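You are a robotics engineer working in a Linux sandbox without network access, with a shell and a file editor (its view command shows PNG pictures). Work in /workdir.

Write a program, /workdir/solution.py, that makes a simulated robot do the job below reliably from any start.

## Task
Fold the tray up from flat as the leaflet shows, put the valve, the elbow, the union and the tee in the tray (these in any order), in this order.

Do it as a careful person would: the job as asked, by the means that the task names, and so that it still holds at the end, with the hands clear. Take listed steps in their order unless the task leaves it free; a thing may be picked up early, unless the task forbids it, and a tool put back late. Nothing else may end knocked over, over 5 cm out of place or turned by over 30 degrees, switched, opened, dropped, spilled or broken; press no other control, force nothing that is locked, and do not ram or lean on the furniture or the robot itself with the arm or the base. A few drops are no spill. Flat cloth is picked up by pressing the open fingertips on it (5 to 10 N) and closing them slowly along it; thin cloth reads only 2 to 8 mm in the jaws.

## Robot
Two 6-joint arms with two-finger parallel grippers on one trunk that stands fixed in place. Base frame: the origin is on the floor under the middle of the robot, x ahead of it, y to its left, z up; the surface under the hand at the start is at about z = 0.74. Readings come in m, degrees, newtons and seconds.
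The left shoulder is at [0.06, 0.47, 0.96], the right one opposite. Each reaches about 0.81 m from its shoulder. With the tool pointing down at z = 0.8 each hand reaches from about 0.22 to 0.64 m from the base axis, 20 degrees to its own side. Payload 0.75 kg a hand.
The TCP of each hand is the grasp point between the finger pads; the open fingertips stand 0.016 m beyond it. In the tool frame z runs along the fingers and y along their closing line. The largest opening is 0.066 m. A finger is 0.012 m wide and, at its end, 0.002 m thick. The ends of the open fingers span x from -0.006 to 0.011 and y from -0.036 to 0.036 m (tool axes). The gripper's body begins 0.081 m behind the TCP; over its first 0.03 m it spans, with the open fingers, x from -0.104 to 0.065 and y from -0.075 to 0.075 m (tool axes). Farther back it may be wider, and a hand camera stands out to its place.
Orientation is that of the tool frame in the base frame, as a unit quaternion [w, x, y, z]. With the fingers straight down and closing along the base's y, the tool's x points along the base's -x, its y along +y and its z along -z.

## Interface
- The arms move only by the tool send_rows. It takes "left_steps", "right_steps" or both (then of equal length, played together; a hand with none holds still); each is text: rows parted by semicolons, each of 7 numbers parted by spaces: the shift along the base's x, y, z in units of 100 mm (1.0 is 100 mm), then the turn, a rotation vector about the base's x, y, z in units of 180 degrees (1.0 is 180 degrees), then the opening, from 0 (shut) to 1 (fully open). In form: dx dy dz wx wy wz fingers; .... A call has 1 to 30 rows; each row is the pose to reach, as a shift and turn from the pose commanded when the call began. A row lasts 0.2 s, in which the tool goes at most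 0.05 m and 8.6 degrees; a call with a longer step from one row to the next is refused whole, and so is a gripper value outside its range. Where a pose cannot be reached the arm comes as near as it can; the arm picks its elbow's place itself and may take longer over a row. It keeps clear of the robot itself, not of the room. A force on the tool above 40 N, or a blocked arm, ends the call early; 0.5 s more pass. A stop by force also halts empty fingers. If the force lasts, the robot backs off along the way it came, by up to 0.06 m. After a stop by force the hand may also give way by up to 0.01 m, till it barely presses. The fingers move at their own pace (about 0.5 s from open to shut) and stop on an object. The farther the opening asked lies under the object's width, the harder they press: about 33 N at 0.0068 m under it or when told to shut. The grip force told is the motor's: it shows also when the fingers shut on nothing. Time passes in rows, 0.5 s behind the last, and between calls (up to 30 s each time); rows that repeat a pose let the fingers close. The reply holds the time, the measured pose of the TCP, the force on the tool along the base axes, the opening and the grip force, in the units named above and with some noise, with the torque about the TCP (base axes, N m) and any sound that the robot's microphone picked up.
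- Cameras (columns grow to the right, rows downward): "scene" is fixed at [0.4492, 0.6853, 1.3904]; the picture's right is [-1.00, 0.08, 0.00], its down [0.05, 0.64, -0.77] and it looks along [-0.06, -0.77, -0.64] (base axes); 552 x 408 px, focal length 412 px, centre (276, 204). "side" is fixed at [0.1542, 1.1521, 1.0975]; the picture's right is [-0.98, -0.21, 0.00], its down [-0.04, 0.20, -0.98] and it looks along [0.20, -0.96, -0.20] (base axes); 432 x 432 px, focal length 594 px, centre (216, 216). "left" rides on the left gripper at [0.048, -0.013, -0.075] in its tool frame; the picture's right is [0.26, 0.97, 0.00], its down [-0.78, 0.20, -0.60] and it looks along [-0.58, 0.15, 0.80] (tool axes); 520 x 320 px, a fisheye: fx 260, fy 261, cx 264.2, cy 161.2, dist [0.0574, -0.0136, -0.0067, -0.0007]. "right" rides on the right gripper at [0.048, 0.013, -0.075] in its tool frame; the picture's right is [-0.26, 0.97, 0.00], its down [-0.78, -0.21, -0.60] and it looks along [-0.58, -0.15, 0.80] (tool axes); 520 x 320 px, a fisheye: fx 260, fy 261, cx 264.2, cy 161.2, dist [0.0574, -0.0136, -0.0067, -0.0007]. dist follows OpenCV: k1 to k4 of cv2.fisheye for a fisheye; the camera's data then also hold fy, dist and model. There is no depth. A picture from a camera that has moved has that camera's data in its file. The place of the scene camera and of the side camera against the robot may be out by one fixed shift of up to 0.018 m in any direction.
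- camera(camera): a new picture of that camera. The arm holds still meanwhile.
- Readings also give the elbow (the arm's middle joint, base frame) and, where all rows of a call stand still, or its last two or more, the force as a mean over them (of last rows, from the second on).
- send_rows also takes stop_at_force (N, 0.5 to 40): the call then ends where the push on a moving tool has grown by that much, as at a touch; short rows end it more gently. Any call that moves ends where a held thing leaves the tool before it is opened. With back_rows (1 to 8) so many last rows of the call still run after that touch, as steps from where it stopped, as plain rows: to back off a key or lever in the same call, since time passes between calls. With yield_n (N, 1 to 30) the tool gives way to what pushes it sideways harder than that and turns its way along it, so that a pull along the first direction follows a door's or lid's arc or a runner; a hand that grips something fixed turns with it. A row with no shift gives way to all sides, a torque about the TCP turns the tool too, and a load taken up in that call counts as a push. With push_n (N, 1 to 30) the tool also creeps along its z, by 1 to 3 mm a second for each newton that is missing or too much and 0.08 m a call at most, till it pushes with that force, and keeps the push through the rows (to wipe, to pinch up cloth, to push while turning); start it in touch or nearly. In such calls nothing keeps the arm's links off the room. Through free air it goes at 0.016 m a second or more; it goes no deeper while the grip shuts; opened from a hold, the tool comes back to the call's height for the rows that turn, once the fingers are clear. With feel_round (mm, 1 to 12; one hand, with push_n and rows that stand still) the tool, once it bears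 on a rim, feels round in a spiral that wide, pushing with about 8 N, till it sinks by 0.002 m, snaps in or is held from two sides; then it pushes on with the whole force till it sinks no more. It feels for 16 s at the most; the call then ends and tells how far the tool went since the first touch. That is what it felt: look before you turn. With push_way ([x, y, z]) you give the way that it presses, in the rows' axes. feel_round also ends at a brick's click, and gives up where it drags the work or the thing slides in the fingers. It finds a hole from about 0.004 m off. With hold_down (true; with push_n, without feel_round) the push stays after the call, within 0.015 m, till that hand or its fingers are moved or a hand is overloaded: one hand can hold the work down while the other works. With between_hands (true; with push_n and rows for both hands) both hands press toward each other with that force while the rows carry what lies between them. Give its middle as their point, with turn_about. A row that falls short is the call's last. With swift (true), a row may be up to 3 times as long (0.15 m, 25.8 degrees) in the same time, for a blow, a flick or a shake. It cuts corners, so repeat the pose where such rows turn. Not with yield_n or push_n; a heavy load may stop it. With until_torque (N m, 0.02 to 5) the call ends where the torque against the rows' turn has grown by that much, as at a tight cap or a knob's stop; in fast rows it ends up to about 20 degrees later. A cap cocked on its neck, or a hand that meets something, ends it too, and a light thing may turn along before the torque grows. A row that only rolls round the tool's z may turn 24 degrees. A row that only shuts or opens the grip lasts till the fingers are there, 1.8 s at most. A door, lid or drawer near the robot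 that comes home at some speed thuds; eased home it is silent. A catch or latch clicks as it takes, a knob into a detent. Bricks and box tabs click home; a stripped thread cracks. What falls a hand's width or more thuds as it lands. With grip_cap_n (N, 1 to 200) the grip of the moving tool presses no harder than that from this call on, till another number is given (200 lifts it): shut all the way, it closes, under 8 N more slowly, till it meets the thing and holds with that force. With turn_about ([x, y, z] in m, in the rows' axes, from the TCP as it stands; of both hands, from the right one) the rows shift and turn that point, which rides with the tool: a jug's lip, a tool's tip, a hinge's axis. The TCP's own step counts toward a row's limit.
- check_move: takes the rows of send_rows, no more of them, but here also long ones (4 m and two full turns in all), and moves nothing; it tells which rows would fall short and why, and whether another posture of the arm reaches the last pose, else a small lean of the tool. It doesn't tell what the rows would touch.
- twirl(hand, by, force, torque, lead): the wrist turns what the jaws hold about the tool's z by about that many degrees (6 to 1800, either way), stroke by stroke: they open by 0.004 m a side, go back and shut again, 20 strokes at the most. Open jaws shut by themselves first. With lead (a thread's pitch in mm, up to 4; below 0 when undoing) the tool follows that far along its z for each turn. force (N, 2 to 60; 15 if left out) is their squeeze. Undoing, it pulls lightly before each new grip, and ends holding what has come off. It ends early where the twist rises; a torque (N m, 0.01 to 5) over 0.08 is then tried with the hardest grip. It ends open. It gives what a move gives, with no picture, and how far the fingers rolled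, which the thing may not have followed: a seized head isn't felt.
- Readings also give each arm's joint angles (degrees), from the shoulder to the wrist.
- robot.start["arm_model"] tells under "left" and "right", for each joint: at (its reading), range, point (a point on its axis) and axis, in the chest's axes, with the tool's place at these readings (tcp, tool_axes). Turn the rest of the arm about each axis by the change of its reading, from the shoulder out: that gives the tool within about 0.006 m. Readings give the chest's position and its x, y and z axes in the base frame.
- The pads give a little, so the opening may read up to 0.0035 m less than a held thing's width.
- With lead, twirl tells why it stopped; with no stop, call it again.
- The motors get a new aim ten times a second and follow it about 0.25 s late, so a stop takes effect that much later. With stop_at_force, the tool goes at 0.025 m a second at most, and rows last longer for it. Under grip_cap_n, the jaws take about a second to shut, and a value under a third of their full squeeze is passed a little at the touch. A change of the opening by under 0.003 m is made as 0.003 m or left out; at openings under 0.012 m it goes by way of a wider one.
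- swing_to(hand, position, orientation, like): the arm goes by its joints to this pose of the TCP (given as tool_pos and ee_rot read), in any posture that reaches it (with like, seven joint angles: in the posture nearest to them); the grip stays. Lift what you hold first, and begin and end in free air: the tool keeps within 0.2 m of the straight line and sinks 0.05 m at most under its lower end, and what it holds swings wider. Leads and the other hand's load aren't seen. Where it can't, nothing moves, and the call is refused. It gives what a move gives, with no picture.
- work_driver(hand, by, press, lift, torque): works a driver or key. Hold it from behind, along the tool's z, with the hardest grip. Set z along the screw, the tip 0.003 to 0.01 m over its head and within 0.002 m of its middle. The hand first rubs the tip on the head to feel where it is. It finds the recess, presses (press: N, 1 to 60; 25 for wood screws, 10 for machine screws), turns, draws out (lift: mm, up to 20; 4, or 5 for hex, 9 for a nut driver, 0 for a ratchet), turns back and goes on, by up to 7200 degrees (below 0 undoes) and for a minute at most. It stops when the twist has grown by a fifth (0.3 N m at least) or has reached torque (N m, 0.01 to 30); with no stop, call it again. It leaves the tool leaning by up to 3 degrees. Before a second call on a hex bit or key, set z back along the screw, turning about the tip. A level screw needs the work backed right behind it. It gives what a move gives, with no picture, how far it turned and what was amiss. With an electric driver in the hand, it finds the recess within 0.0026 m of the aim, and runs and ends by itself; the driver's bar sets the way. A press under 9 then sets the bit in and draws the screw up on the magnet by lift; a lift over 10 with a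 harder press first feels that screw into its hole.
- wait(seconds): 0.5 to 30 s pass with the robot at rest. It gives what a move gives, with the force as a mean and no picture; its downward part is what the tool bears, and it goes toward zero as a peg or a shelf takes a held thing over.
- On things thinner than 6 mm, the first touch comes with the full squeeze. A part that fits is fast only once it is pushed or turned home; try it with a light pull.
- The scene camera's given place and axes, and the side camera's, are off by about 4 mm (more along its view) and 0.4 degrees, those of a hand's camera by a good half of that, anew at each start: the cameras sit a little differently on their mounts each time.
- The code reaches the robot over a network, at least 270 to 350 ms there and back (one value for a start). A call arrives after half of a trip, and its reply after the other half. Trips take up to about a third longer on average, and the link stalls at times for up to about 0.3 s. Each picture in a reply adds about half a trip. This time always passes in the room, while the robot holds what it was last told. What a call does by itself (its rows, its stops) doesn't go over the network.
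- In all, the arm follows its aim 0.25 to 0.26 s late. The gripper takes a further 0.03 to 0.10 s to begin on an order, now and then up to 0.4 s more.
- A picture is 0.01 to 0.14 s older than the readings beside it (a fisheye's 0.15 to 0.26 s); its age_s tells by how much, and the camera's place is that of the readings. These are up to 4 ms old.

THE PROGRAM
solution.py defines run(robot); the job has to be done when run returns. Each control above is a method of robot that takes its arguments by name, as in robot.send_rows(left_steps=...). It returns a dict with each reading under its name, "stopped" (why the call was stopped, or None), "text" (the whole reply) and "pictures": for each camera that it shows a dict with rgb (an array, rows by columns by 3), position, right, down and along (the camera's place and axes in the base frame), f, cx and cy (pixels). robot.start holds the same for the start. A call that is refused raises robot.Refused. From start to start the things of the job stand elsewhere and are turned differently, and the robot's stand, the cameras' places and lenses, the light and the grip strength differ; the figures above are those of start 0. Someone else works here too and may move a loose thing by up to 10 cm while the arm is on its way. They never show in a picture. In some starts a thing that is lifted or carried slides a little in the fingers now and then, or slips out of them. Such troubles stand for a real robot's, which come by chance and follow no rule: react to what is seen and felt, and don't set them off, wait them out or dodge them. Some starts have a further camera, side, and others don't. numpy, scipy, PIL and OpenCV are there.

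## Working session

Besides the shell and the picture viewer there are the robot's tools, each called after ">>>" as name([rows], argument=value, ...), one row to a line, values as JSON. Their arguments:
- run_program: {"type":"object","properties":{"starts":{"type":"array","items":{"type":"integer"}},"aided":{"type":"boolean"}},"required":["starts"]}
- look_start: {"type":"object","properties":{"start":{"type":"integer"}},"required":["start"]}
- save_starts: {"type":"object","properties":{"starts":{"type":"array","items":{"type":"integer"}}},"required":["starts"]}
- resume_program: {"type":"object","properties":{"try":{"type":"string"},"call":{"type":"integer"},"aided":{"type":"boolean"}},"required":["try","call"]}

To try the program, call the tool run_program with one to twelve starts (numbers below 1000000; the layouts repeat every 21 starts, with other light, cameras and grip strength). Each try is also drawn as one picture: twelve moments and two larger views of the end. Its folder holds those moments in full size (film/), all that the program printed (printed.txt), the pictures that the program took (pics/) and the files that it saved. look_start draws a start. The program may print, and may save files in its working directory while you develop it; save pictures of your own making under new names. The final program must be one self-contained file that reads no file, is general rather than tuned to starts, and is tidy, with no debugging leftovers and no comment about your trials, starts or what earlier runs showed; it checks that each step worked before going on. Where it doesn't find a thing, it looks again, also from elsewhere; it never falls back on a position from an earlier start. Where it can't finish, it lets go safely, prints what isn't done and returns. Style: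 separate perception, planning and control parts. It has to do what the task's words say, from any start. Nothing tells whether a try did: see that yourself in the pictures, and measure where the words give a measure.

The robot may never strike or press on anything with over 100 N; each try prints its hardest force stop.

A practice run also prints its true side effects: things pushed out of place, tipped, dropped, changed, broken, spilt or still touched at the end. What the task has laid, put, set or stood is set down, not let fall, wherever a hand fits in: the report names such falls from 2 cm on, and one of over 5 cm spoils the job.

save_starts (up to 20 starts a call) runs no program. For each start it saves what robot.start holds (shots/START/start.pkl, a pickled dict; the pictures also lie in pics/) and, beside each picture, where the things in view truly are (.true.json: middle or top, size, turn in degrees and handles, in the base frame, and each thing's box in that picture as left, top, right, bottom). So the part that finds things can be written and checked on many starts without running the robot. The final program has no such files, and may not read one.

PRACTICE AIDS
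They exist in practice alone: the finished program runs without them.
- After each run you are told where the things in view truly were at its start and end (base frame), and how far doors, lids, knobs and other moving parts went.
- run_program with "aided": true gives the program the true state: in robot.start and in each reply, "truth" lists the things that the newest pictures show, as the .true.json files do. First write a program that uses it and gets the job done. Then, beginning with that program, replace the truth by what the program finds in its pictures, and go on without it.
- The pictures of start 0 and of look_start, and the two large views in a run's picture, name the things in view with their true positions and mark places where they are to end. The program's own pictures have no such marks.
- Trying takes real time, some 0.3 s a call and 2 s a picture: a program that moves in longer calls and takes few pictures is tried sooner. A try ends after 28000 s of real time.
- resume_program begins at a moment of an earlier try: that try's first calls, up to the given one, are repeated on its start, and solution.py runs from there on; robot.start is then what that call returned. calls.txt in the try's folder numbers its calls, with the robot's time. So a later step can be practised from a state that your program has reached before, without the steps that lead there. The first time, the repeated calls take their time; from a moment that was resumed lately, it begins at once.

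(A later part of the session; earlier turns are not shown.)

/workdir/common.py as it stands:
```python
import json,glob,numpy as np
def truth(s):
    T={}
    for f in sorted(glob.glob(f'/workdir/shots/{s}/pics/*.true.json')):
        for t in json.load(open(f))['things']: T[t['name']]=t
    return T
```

```bash
cd /workdir; python3 sum.py 053 226 243 | cut -c1-40,48-150 | sed 's/E [0-9? ]* L/L/'; python3 sum.py 053 278 290 | sed 's/([^)]*)//; s/E [0-9? ]* L.* R/R/'; python3 sum.py 053 294 306 | sed 's/(4.* R [0-9? ]*//'
```

```text
#### /workdir/runs/053_start3
[226] l e=[ 1  0 -1]/0.4 d-3 (449 -6 16. 83 L 50? 19 2 R 0 0 0 lo=66
[227] r e=[-2  0  0]/0.3 d3 F=[ 1  2 18]5 16.8) W 82 83 L 50? 19 2 R 0 0 0 ro=0
[228] r e=[-2  0  0]/0.2 d3 F=[-1  2 29]5 16.8) W 82 83 L 50? 19 2 R 0 0 0 ro=0
[229] l e=[-1  0 -1]/0.2 d-3 F=[ 3 -2  2-5 16.8) W 82 83 L 69 21 3 R 0 0? 0? lo=66
[230] l e=[ 2  0 -2]/0.4 d-3 F=[ 5 -2  3-5 16.8) W 83 83 L 91 70 12 R 0 0? 0? lo=66
[231] l e=[ 1  1 -1]/0.4 d-3 F=[ 3 -2  5-5 16.8) W 86 86 L 89 98 25 R 0 0? 0? lo=49
[232] l e=[-2 -1  1]/0.5 d-3 F=[-1 -1 10-5 16.8) W 86 86 L 89 98 62 R 0 0? 0? lo=18
[234] l e=[-3  0  3]/0.6 d-3 F=[-3  0 -2-5 16.8) W 86 86 L 89 95 53 R 0 0? 0? lo=27
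[235] l e=[ 2  1 -4]/0.6 d-3 F=[0 0 3] (16.8) W 86 86 L 89 98 63 R 0 0? 0? lo=39
[236] l e=[ 0 -1 -2]/0.4 d-3 (448 -4 17. 86 L 90 70 110 R 0 0? 0? lo=8
[238] l e=[-1 -1 -1]/0.5 d-3 F=[-2  1 12-4 17.4) W 86 86 L 90 71 109 R 0 0? 0? lo=8
[240] l e=[-1 -1 -1]/0.5 d-3 F=[-3  0 20-4 17.4) W 86 86 L 90 78 102 R 0 0? 0? lo=8
   !! 241 heard: click, click
   !! 242 stopped in row 5 (right hand):rce on the tool passed its limit at 40 N (the readings are from after the stop); the commanded pose is 
[242] l e=[  1  -1 -77]/0.3 d-3 F=[-1  048 -4 17.4) W 87 88 L 90 80 99 R 0 0? 0? lo=40
Trying again: a move ended early (stoppew 5 (right hand): the force on the tool passed its limit at 40 N (the readings are from after the stop)
#### /workdir/runs/053_start3
[278] r e=[-2  1 -2]/0.2 d3 F=[-3 -5  2]  W 88? 88? R 90 67 13 ro=66
[279] r e=[-2  2  0]/0.2 d3 F=[-1 -2  4]  W 88? 88? R 88 99 21 ro=49
[280] r e=[0 1 0]/0.2 d3 F=[2 1 7]  W 88? 88? R 89 98 62 ro=18
[282] r e=[0 3 3]/0.7 d3 F=[4 3 0]  W 88? 88? R 89 95 53 ro=26
[283] r e=[-5  1 -5]/0.6 d3 F=[2 1 2]  W 88? 88? R 89 98 62 ro=38
[284] r e=[-1  0 -4]/0.2 d3  W 88? 88? R 90 72 109 ro=8
[286] r e=[-2 -1 -4]/0.3 d3 F=[ 0 -3 10]  W 88? 88? R 90 80 101 ro=9
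   !! 287 heard: click, click
[288] r e=[-2 -1 -3]/0.3 d3 F=[ 1  3 21]  W 88? 88? R 90 80 100 ro=8
[289] r e=[-2  1  0]/0.4 d3  W 88? 88? R 90 80 99 ro=40
[290] l e=[-1 -1 -1]/0.5 d-3  W 88? 88? R 90 80 99 lo=0
#### /workdir/runs/053_start3
[294] r e=[0 0 5]/0.3 d3 ro=0
[295] l e=[ 1 -2  0]/0.5 d-3 lo=66
[296] FIND valve None true (array([332., 398.]), -161.0, 0)
[297] l e=[ 2 -1 -1]/0.4 d-3 lo=66
[298] l e=[ 1  0 -2]/0.7 d-3 lo=66
[299] l e=[ 2  0 -3]/0.7 d-3 lo=29
[300] l e=[ 1 -1 -1]/0.5 d-3 lo=29
[301] l e=[2 2 0]/0.3 d-3 lo=29
[302] l e=[-1  0 -1]/0.3 d-3 lo=29
[303] l e=[ 2 -4 -4]/0.7 d-3 F=[ 5 -2  1] lo=29
[304] l e=[-5  0  8]/0.8 d-3 F=[ 4 -1 -2] lo=29
[305] l e=[-7  0  8]/1.3 d-3 F=[-3  2  0] lo=41
[306] l e=[-4 -1  8]/1.1 d-3 F=[1 0 0] lo=41
```

View /workdir/runs/053_start3/film.png

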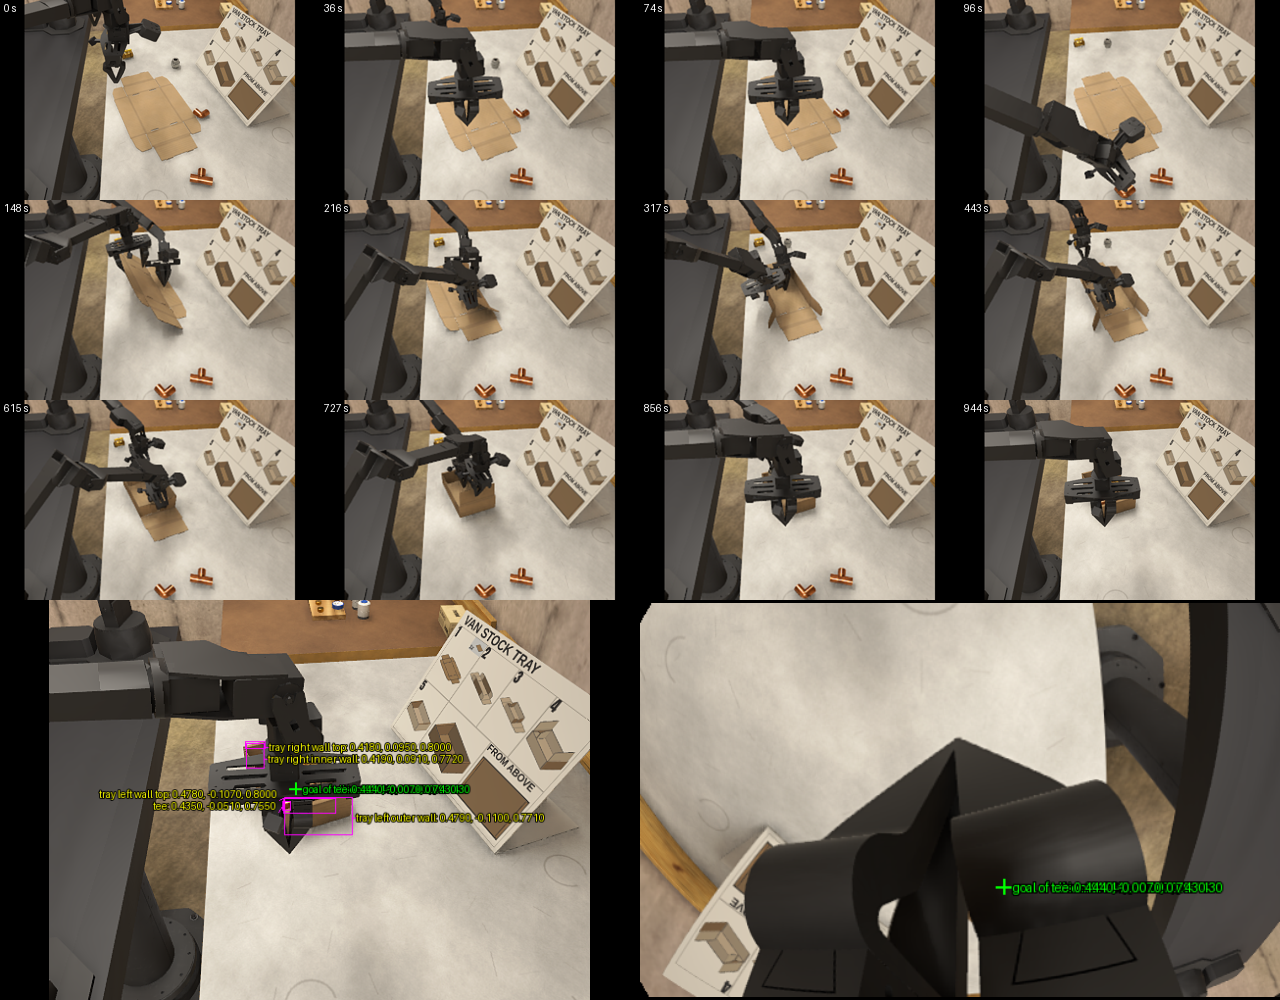

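```bash
cd /workdir; wc -l src/*.py; cat src/0_base.py; cat src/2_find.py
```

```text
  236 src/0_base.py
  261 src/1_see.py
   30 src/2_find.py
  394 src/3_plan.py
  207 src/4_control.py
  277 src/5_job.py
 1405 total
"""Fold the van stock tray up from flat, then put the four pipe fittings into it.

Lengths are in metres and forces in newtons. Joint angles are in radians, all other angles in
degrees. The tray's own axes are u (along it, toward the left arm), v (away from the robot) and z.
"""
import re
from collections import namedtuple
from functools import partial
from itertools import product

import cv2
import numpy as np
from scipy.ndimage import map_coordinates
from scipy.spatial.transform import Rotation

X, Y, Z = np.eye(3)
TABLE = 0.74
SIDE = {"left": 1, "right": -1}
HAND = {1: "left", -1: "right"}


class Trouble(Exception):
    """A step could not be carried out."""


# ======================================================================================
# Geometry
# ======================================================================================

def cos(degrees):
    return np.cos(np.radians(degrees))


def sin(degrees):
    return np.sin(np.radians(degrees))


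def norm(vector):
    return np.linalg.norm(vector, axis=-1)


def unit(vector):
    return vector / (norm(vector)[..., None] + 1e-12)


def turn(vector):
    """The rotation matrix of a rotation vector."""
    x, y, z = vector
    angle = np.sqrt(x * x + y * y + z * z) + 1e-12
    skew = np.array([[0, -z, y], [z, 0, -x], [-y, x, 0]]) / angle
    return np.eye(3) + np.sin(angle) * skew + (1 - np.cos(angle)) * skew @ skew


def turn_vector(matrix):
    return Rotation.from_matrix(matrix).as_rotvec()


def nearest_rotation(matrix):
    left, _, right = np.linalg.svd(matrix)
    return left @ right


def heading(degrees):
    return cos(degrees) * X + sin(degrees) * Y


class Chain:
    """The kinematics of one arm."""

    JOINTS = [0, 1, 3, 4, 5, 6]

    def __init__(self, model, chest):
        self.zero = np.radians(model["at"])[self.JOINTS]
        self.limits = np.radians(model["range"])[self.JOINTS]
        self.points = np.array(model["point"])[self.JOINTS] + chest
        self.axes = unit(np.array(model["axis"])[self.JOINTS])
        self.tcp = np.array(model["tcp"]) + chest
        self.tool = nearest_rotation(np.array(model["tool_axes"]).T)

    def forward(self, q):
        """The tool's place and orientation, the Jacobian there and the joints' places."""
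        rot, shift, points, axes = np.eye(3), np.zeros(3), [], []
        for point, axis, angle in zip(self.points, self.axes, q - self.zero):
            points.append(rot @ point + shift)
            axes.append(rot @ axis)
            rot = rot @ turn(axis * angle)
            shift = points[-1] - rot @ point
        place, points, axes = rot @ self.tcp + shift, np.array(points), np.array(axes)
        return place, rot @ self.tool, np.vstack([np.cross(axes, place - points).T, axes.T]), points

    def inverse(self, place, rot, q, margin=0.0):
        """The joint angles nearest to q for a tool pose, and how far they miss it."""
        weight = np.array([1, 1, 1, 0.2, 0.2, 0.2])
        for _ in range(80):
            now, now_rot, jacobian, _ = self.forward(q)
            error = weight * np.r_[place - now, turn_vector(rot @ now_rot.T)]
            if norm(error) < 5e-5:
                break
            jacobian = jacobian * weight[:, None]
            step = jacobian.T @ np.linalg.solve(jacobian @ jacobian.T + 1e-4 * np.eye(6), error)
            q = q + step * min(1.0, 0.3 / np.abs(step).max())
            q = np.clip(q, self.limits[:, 0] + margin, self.limits[:, 1] - margin)
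        return q, norm(error)


# ======================================================================================
# The tray as a set of hinged panels
# ======================================================================================

CARD = 0.003
WALL_HINGE, WALL = 0.0715, 0.0585
WALL_STARTED = 9
EAR_HINGE = 0.105
END_HINGE, OUTER, TOP, INNER = 0.1083, 0.0581, 0.0066, 0.0567

PANEL_CORNERS_MM = {
    "floor": [(-108.3, -71.5), (108.3, -71.5), (108.3, 71.5), (-108.3, 71.5)],
    "wall": [(0, -105), (58.5, -105), (58.5, 105), (0, 105)],
    "ear": [(0, 3.5), (64, 4), (67, 6.5), (67, 40.5), (44, 53), (0, 57)],
    "outer": [(0, -71.5), (58.1, -71.5), (58.1, 71.5), (0, 71.5)],
    "top": [(0, -68.5), (6.6, -68.5), (6.6, 68.5), (0, 68.5)],
    "inner": [(0, -68.5), (56.7, -66.5), (56.7, -50), (59.7, -48), (59.7, -27), (56.7, -25),
              (56.7, 25), (59.7, 27), (59.7, 48), (56.7, 50), (56.7, 66.5), (0, 68.5)],
}
HINGES = ([("wall", side) for side in (1, -1)]
          + [("ear", end, side) for end in (1, -1) for side in (1, -1)]
          + [(part, end) for end in (1, -1) for part in ("outer", "top", "inner")])

Rim = namedtuple("Rim", "points outward normal plain panel")


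def panel_rim(corners_mm, spacing=0.008):
    """Points along a panel's rim, their outward ways, and whether they lie on a plain stretch."""
    corners = np.array(corners_mm) / 1000
    points, outward, plain = [], [], []
    for start, end in zip(corners, np.roll(corners, -1, axis=0)):
        length, along = norm(end - start), unit(end - start)
        count = max(1, round(length / spacing))
        for share in np.r_[0, (np.arange(count) + 0.5) / count]:
            points.append(start + share * (end - start))
            outward.append([along[1], -along[0]])
            plain.append(share > 0 and length > 0.01)
    return np.array(points), np.array(outward), np.array(plain)


PANEL_RIMS = {name: panel_rim(corners) for name, corners in PANEL_CORNERS_MM.items()}


class Tray:
    """The tray at one place, with given hinge angles."""

    def __init__(self, x, y, yaw, angles=None):
        self.middle, self.yaw = np.array([x, y, TABLE]), yaw
        self.u, self.v = heading(yaw + 90), heading(yaw)
        self.angle = dict(zip(HINGES, np.zeros(len(HINGES)) if angles is None else angles))

    def point(self, u, v, z):
        return self.middle + u * self.u + v * self.v + z * Z

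    def local(self, point):
        return (point - self.middle) @ np.array([self.u, self.v, Z]).T

    def end_panels(self, end):
        """Name, hinge point and direction of the three panels of one end flap."""
        panels, root, angle = [], self.point(end * END_HINGE, 0, CARD / 2), 0
        for name, length in (("outer", OUTER), ("top", TOP), ("inner", INNER)):
            angle += self.angle[name, end]
            along = end * self.u * cos(angle) + Z * sin(angle)
            panels.append((name, root, along))
            root = root + length * along
        return panels

    def flap_height(self, end):
        """How high the free edge of an end flap stands."""
        _, root, along = self.end_panels(end)[-1]
        return (root + INNER * along)[2] - TABLE

    def is_doubled(self, end):
        """Whether an end flap stands rolled over."""
        return self.angle["outer", end] > 78 and self.angle["top", end] + self.angle["inner", end] > 140

    def holds(self, point):
        return bool((np.abs(self.local(point)[:2]) < (0.095, 0.065)).all())

    def panels(self):
        """Name, origin and the two axes of every panel."""
        panels = [("floor", self.point(0, 0, CARD / 2), self.u, self.v)]
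        for side in (1, -1):
            root, angle = self.point(0, side * WALL_HINGE, CARD / 2), self.angle["wall", side]
            along = side * self.v * cos(angle) + Z * sin(angle)
            inward = Z * cos(angle) - side * self.v * sin(angle)
            panels.append(("wall", root, along, self.u))
            for end in (1, -1):
                ear = self.angle["ear", end, side]
                panels.append(("ear", root + end * EAR_HINGE * self.u,
                               end * self.u * cos(ear) + inward * sin(ear), along))
        for end in (1, -1):
            panels += [panel + (self.v,) for panel in self.end_panels(end)]
        return panels

    def rim(self):
        parts = []
        for index, (name, origin, first, second) in enumerate(self.panels()):
            points, outward, plain = PANEL_RIMS[name]
            axes = np.array([first, second])
            parts.append((origin + points @ axes, outward @ axes,
                          np.tile(np.cross(first, second), (len(plain), 1)),
                          plain, np.full(len(plain), index)))
        return Rim(*map(np.concatenate, zip(*parts)))



# ======================================================================================
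# The fittings as sets of cylinders
# ======================================================================================

# parts: the two ends and the radius of each cylinder, in mm. grips: the direction of the finger's
# breadth and the point gripped. slot: how far from the tray's middle line the fitting is put.
Kind = namedtuple("Kind", "metal parts grips grip_height width slot")
FITTINGS = {
    "valve": Kind("brass", [((-27, 0, 15), (27, 0, 15), 14), ((0, 0, 15), (0, 0, 42), 7)],
                  [(0, (0, 0))], 0.015, 0.031, 0.036),
    "union": Kind("steel", [((0, 0, 0), (0, 0, 43), 16), ((0, 0, 14), (0, 0, 29), 20)],
                  [(angle, (0, 0)) for angle in (0, 45, 90, 135)], 0.022, 0.038, 0.036),
    "elbow": Kind("copper", [((-14, -10.5, 12), (22.5, -10.5, 12), 12), ((-10.5, -14, 12), (-10.5, 22.5, 12), 12)],
                  [(0, (-0.007, 0)), (90, (0, -0.007))], 0.013, 0.045, 0.036),
    "tee": Kind("copper", [((-33, -10.5, 12), (33, -10.5, 12), 12), ((0, -10.5, 12), (0, 22.5, 12), 12)],
                [(0, (0, 0))], 0.013, 0.045, 0.029),
}


class Fitting(namedtuple("Fitting", "kind place yaw score")):
    """A fitting as seen: the place is that of its foot, and the score tells how well it matched."""

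    def point(self, x, y, z):
        return self.place + x * heading(self.yaw) + y * heading(self.yaw + 90) + z * Z

# ======================================================================================
# Perception: the table and the fittings
# ======================================================================================

def table_grid(xs, ys, height=0.0):
    x, y = np.meshgrid(xs, ys, indexing="ij")
    return np.stack([x, y, 0 * x + TABLE + height], axis=-1)


def find_table_edge(views):
    """The x at which the bare table begins, going away from the robot."""
    xs, votes = np.arange(0.12, 0.38, 0.004), 0
    for view in views:
        pixels = view.project(table_grid(xs, np.arange(-0.55, 0.55, 0.01)))
        bare = view.sample(view.bare.astype(np.float32), pixels)
        steps = np.minimum(bare[5:-3], bare[8:]) - np.maximum(bare[:-8], bare[3:-5])
        votes = votes + np.nansum(np.clip(steps, 0, 1), axis=1)
    return xs[4 + votes.argmax()] if votes.max() > 15 else 0.2


def is_bare(views, spot, radius=0.045):
    """Whether some view shows nothing but the table round a spot."""
    around = np.linspace(-radius, radius, 13)
    points = table_grid(spot[0] + around, spot[1] + around)
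    return any(view.sample(view.bare.astype(np.float32), view.project(points), 0).mean() > 0.98 for view in views)


def find_fitting(views, kind, near=None, radius=0.15):
    return None
```

```bash
cd /workdir; cat src/1_see.py; cat fdata.py
```

```text
# ======================================================================================
# Perception: cameras
# ======================================================================================

class View:
    """One picture, with the camera's place as it was reported."""

    def __init__(self, name, picture, arm=None):
        self.name, self.rgb = name, picture["rgb"]
        self.reported = (np.array(picture["position"], float), nearest_rotation(
            np.column_stack([picture["right"], picture["down"], picture["along"]])))
        self.place, self.rot = self.reported
        self.dist = picture["dist"] if picture.get("model") == "fisheye" else None
        self.focal = np.array([picture["f"], picture.get("fy", picture["f"])])
        self.centre = np.array([picture["cx"], picture["cy"]]) - 0.5
        self.mount = arm.chain.forward(arm.read)[:3:2] if arm else None
        colour = self.rgb.astype(np.float32) + 4
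        self.warmth = np.log(colour[..., 0] / colour[..., 2])
        self.light = colour.mean(axis=2)
        self.dark = 0.3 * np.percentile(self.light, 90)

    def spread(self, angle):
        """The fisheye's image radius for a ray at this angle to its axis."""
        return angle * np.polyval(np.r_[self.dist[::-1], 1], angle ** 2)

    def project(self, points):
        local = (points - self.place) @ self.rot
        if self.dist is None:
            return self.centre + self.focal * local[..., :2] / np.maximum(local[..., 2:], 1e-3)
        radius = norm(local[..., :2]) + 1e-12
        angle = np.minimum(np.arctan2(radius, local[..., 2]), 1.5)
        return self.centre + self.focal * local[..., :2] * (self.spread(angle) / radius)[..., None]

    def sample(self, image, pixels, fill=np.nan, order=1):
        return map_coordinates(image, [pixels[..., 1], pixels[..., 0]], order=order, cval=fill)

    def learn_colours(self):
        """Take the warmth of the bare table from where the picture shows the table's plane."""
        x, y = np.meshgrid(np.arange(0.3, 0.64, 0.01), np.arange(-0.5, 0.5, 0.01))
        pixels = self.project(np.stack([x, y, 0 * x + TABLE], axis=-1))
        warmth = self.sample(self.warmth, pixels)[self.sample(self.light, pixels) > 1.5 * self.dark]
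        self.table = np.percentile(warmth, 25) if len(warmth) > 50 else 0.05
        self.cardness = (self.warmth - self.table) / CARD_WARMTH
        self.card = (self.cardness > 0.6) & (self.cardness < 1.9) & (self.light > 0.6 * self.dark)
        self.bare = (self.cardness < 0.45) & (self.light > self.dark)
        self.evidence = self.card.astype(np.float32) - self.bare


CARD_WARMTH = 0.45


# ======================================================================================
# Perception: the tray
# ======================================================================================

HIDDEN_EAR_PIXELS = 250
HINGE_GROUPS = HINGES[:6] + [("flap", 1), ("flap", -1)]
LIKELY_ANGLES = {
    "wall": [[angle] for angle in range(0, 111, 5)],
    "ear": [[85]] + [[angle] for angle in range(-45, 16, 10)],
    "flap": [[90, 84, 96]] + [[outer, bend, bend] for outer in range(0, 71, 10) for bend in (0, 4, 8, 12, 16, 24, 32, 40, 50)],
}


def silhouette_mask(view, rim):
    mask = np.zeros(view.light.shape, np.uint8)
    for face in (0.5, -0.5):
        pixels = np.round(view.project(rim.points + face * CARD * rim.normal) * 8).astype(np.int32)
        for panel in np.unique(rim.panel):
            cv2.fillPoly(mask, [pixels[rim.panel == panel]], 1, shift=3)
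    return mask


def silhouette(view, tray):
    """The rim points on the tray's outline: indices, card faces, pixels and outward normals."""
    rim = tray.rim()
    sight = view.place - rim.points
    face = np.sign((sight * rim.normal).sum(1)) * np.where((sight * rim.outward).sum(1) > 0, -0.5, 0.5)
    lift = CARD * face[:, None] * rim.normal
    pixels = view.project(rim.points + lift)
    along = view.project(rim.points + lift + 0.001 * np.cross(rim.normal, rim.outward)) - pixels
    normals = unit(along[:, ::-1] * [1, -1])
    inner = view.project(rim.points - lift - CARD * rim.outward)
    normals *= np.sign(((pixels - inner) * normals).sum(1))[:, None]
    mask = silhouette_mask(view, rim).astype(np.float32)
    free = rim.plain.copy()
    for distance in (2.5, 5):
        free &= view.sample(mask, pixels + distance * normals, fill=1) < 0.3
    return np.flatnonzero(free), face[free], pixels[free], normals[free]


def find_edges(view, pixels, normals, reach):
    """Along each normal, the nearest step from card to bare table, and whether there is one."""
    steps = np.arange(-reach - 5, reach + 5.1, 0.5)
    lines = pixels[:, None] + steps[:, None] * normals[:, None]

    def mean_over(values, first, last):
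        return sum(np.roll(values, -k, axis=1) for k in range(first, last)) / (last - first)

    card = mean_over(view.sample(view.card.astype(np.float32), lines, 0), -10, -4)
    bare = mean_over(view.sample(view.bare.astype(np.float32), lines, 0), 4, 10)
    level = view.sample(np.clip(view.cardness, 0, 1), lines, 0)
    drop = mean_over(level, -4, 0) - mean_over(level, 1, 5)
    score = np.where(np.minimum(card, bare) > 0.75, drop, 0) - 0.006 * np.abs(steps)
    score[:, :10] = score[:, -10:] = -1
    rows, best = np.arange(len(pixels)), score.argmax(axis=1)
    before, peak, after = (drop[rows, best + k] for k in (-1, 0, 1))
    shift = np.clip(0.25 * (after - before) / np.maximum(2 * peak - before - after, 0.02), -0.5, 0.5)
    return steps[best] + shift, score[rows, best] > 0.15


def outline_scores(view, tray, places, gap):
    """How well the tray's outline fits the picture at each of many places (x, y, yaw)."""
    rim = tray.rim()
    if any(abs(angle) > 20 for angle in tray.angle.values()):
        chosen = silhouette(view, tray)[0][::2]
    else:
        chosen = np.flatnonzero(rim.plain & (np.abs(tray.local(rim.points + 0.004 * rim.outward)[:, :2])
                                             > [0.232, 0.115]).any(axis=1))[::2]
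    points = rim.points[chosen]
    out = unit(np.cross(view.place - points, np.cross(rim.normal, rim.outward)[chosen]))
    out *= np.sign((out * rim.outward[chosen]).sum(1))[:, None]
    level = np.abs(rim.normal[chosen, 2:]) > 0.94
    out = np.where(level, rim.outward[chosen], out)
    u, v = heading(places[:, 2:] + 90), heading(places[:, 2:])
    middles = np.column_stack([places[:, :2], np.full(len(places), TABLE)])
    found = []
    for way in (-1, 1):
        local = tray.local(points + way * gap * out)
        world = middles[:, None] + local[:, :1] * u[:, None] + local[:, 1:2] * v[:, None] + local[:, 2:] * Z
        found.append(-way * view.sample(view.evidence, view.project(world), 0, order=0))
    return np.minimum(*found).sum(axis=1)


class Tracker:
    """Kalman filter for the tray's place and hinges, and for the errors of arms and cameras."""

    PLACE, ANGLES = slice(0, 3), slice(3, 15)
    CAMERA = {"left": slice(15, 27), "right": slice(27, 39), "scene": slice(39, 45)}
    ARM_SIGMA = np.r_[np.radians([0.5, 0.5, 0.5, 1.5, 1.5, 3]), [0.002] * 3, [0.005] * 3]
    SCENE_SIGMA = np.r_[[0.012] * 3, [0.01] * 3]
    WOBBLE = np.r_[[0.001] * 3, [0.005] * 3]
    PIXEL_SIGMA = 2.0

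    def __init__(self):
        self.state = np.zeros(45)
        self.state[self.PLACE] = 0.42, 0, 0
        self.cov = np.diag(np.r_[0.1, 0.1, 30, [0.3] * 12, self.ARM_SIGMA, self.ARM_SIGMA,
                                 self.SCENE_SIGMA] ** 2)

    def tray(self, state=None):
        state = self.state if state is None else state
        return Tray(*state[self.PLACE], state[self.ANGLES])

    def joint_offsets(self, hand):
        return self.state[self.CAMERA[hand]][:6]

    def reset(self, index, value, sigma):
        self.cov[index, :] = self.cov[:, index] = 0
        self.state[index], self.cov[index, index] = value, sigma ** 2

    def expect_place(self, place, shift=0.012, yaw=4.0):
        for index, sigma in enumerate((shift, shift, yaw)):
            self.reset(index, place[index], sigma)

    def expect_angle(self, hinge, angle, sigma):
        self.reset(self.ANGLES.start + HINGES.index(hinge), angle, sigma)

    def loosen(self, shift=0.008, yaw=3.0, angle=1.0):
        """Allow for the tray having been handled since it was last seen."""
        self.cov[:9, :9] += np.diag(np.r_[shift, shift, yaw, [angle] * 6] ** 2)

    def aim(self, view, state=None):
        """Give the view the camera pose that the state holds to be true."""
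        state = self.state if state is None else state
        place, rot = view.reported
        errors = state[self.CAMERA[view.name]]
        place, rot = place + rot @ errors[-6:-3], rot @ turn(errors[-3:])
        if view.mount:
            tcp, jacobian = view.mount
            twist = jacobian @ errors[:6] + (state[45:] if len(state) > 45 else 0)
            place, rot = tcp + twist[:3] + turn(twist[3:]) @ (place - tcp), turn(twist[3:]) @ rot
        view.place, view.rot = place, rot

    def search(self, views):
        """Put the tray at the place on the table where its outline fits the views best."""
        yaws = np.arange(-90, 90, 5) if max(self.state[self.ANGLES]) < 5 else self.tray().yaw + np.arange(-45, 46, 5)
        places = np.stack(np.meshgrid(np.arange(0.27, 0.6, 0.015), np.arange(-0.27, 0.27, 0.015), yaws), -1).reshape(-1, 3)
        scores = sum(outline_scores(view, self.tray(), places, 0.016) for view in views)
        self.expect_place(places[scores.argmax()])

    def choose_angles(self, views, group):
        """Bend a group of hinges so that the silhouette covers the most card and the least table."""
        hinges = [(part, group[1]) for part in ("outer", "top", "inner")] if group[0] == "flap" else [group]
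        options, scores = LIKELY_ANGLES[group[0]], []
        for option in options:
            tray = self.tray()
            tray.angle.update(zip(hinges, option))
            scores.append(sum((view.evidence * silhouette_mask(view, tray.rim())).sum() for view in views))
        scores[0] += HIDDEN_EAR_PIXELS * (group[0] == "ear")
        for hinge, angle in zip(hinges, options[int(np.argmax(scores))]):
            self.expect_angle(hinge, angle, 6)

    def linearise(self, view, state, reach):
        """The outline's distances from the picture's edges, and their slopes over the state."""
        self.aim(view, state[0])
        chosen, face, pixels, normals = silhouette(view, self.tray(state[0]))
        if not len(chosen):
            return np.zeros(0), np.zeros((0, len(state[0]))), 0
        distance, found = find_edges(view, pixels, normals, reach)
        open_view = sum(np.abs(view.sample(view.evidence, pixels + way * normals, 0)) for way in (-5, 5)) > 1.8
        chosen, face, normals = chosen[found], face[found, None], normals[found]

        def along_normals(trial, points):
            self.aim(view, trial)
            return (view.project(points) * normals).sum(1)

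        def outline(trial):
            rim = self.tray(trial).rim()
            return rim.points[chosen] + CARD * face * rim.normal[chosen]

        points = outline(state[0])
        base, slopes = along_normals(state[0], points), np.zeros((len(chosen), len(state[0])))
        for index in np.r_[:15, self.CAMERA[view.name], 45:51]:
            trial = state[0].copy()
            trial[index] += 1e-5
            slopes[:, index] = (along_normals(trial, outline(trial) if index < 15 else points) - base) / 1e-5
        return distance[found], slopes, open_view.sum()

    def update(self, views):
        """Fit the views, and keep the result if it explains the edges in them. Tells if it did."""
        size = len(self.state)
        prior = np.r_[self.state, np.zeros(6 * len(views))]
        information = np.diag(np.r_[np.zeros(size), np.tile(self.WOBBLE ** -2, len(views))])
        information[:size, :size] = np.linalg.inv(self.cov)
        state = prior.copy()
        for reach in (26, 18, 12, 7, 4, 3):
            distances, slopes, visible = [], [], 0
            for number, view in enumerate(views):
                own = np.r_[:size, size + 6 * number:size + 6 * number + 6]
                distance, slope, count = self.linearise(view, [state[own]], reach)
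                slopes.append(np.zeros((len(distance), len(state))))
                slopes[-1][:, own] = slope
                distances.append(distance)
                visible += count
            distances, slopes, step = np.concatenate(distances), np.vstack(slopes), np.zeros(len(state))
            for scale in (reach / 2, reach / 3, reach / 4):
                scale = max(scale, 1.0)
                weight = 1 / (1 + ((distances - slopes @ step) / scale) ** 2) / max(scale, self.PIXEL_SIGMA) ** 2
                hessian = information + slopes.T @ (slopes * weight[:, None])
                step = np.linalg.solve(hessian, slopes.T @ (weight * distances) - information @ (state - prior))
            state = state + step
        self.matched, self.visible = (np.abs(distances - slopes @ step) < 2).sum(), visible
        good = self.matched >= max(30, 0.7 * visible)
        if good:
            self.state, self.cov = state[:size], np.linalg.inv(hessian)[:size, :size]
        for number, view in enumerate(views):
            self.aim(view, np.r_[state[:size], state[size + 6 * number:][:6]] if good else None)
        return good

import pickle,glob,json,os,numpy as np,cv2
import main as M
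from common import truth
class FakeArm: pass
def view_of(d):
    v=M.View(d['cam'],d['pic']);v.mount=d.get('mount')
    if 'state' in d:
        t=M.Tracker();t.state=d['state'];t.aim(v)
    v.learn_colours();return v
def load(f): return pickle.load(open(f,'rb'))
KINDS=('valve','union','elbow','tee')
```

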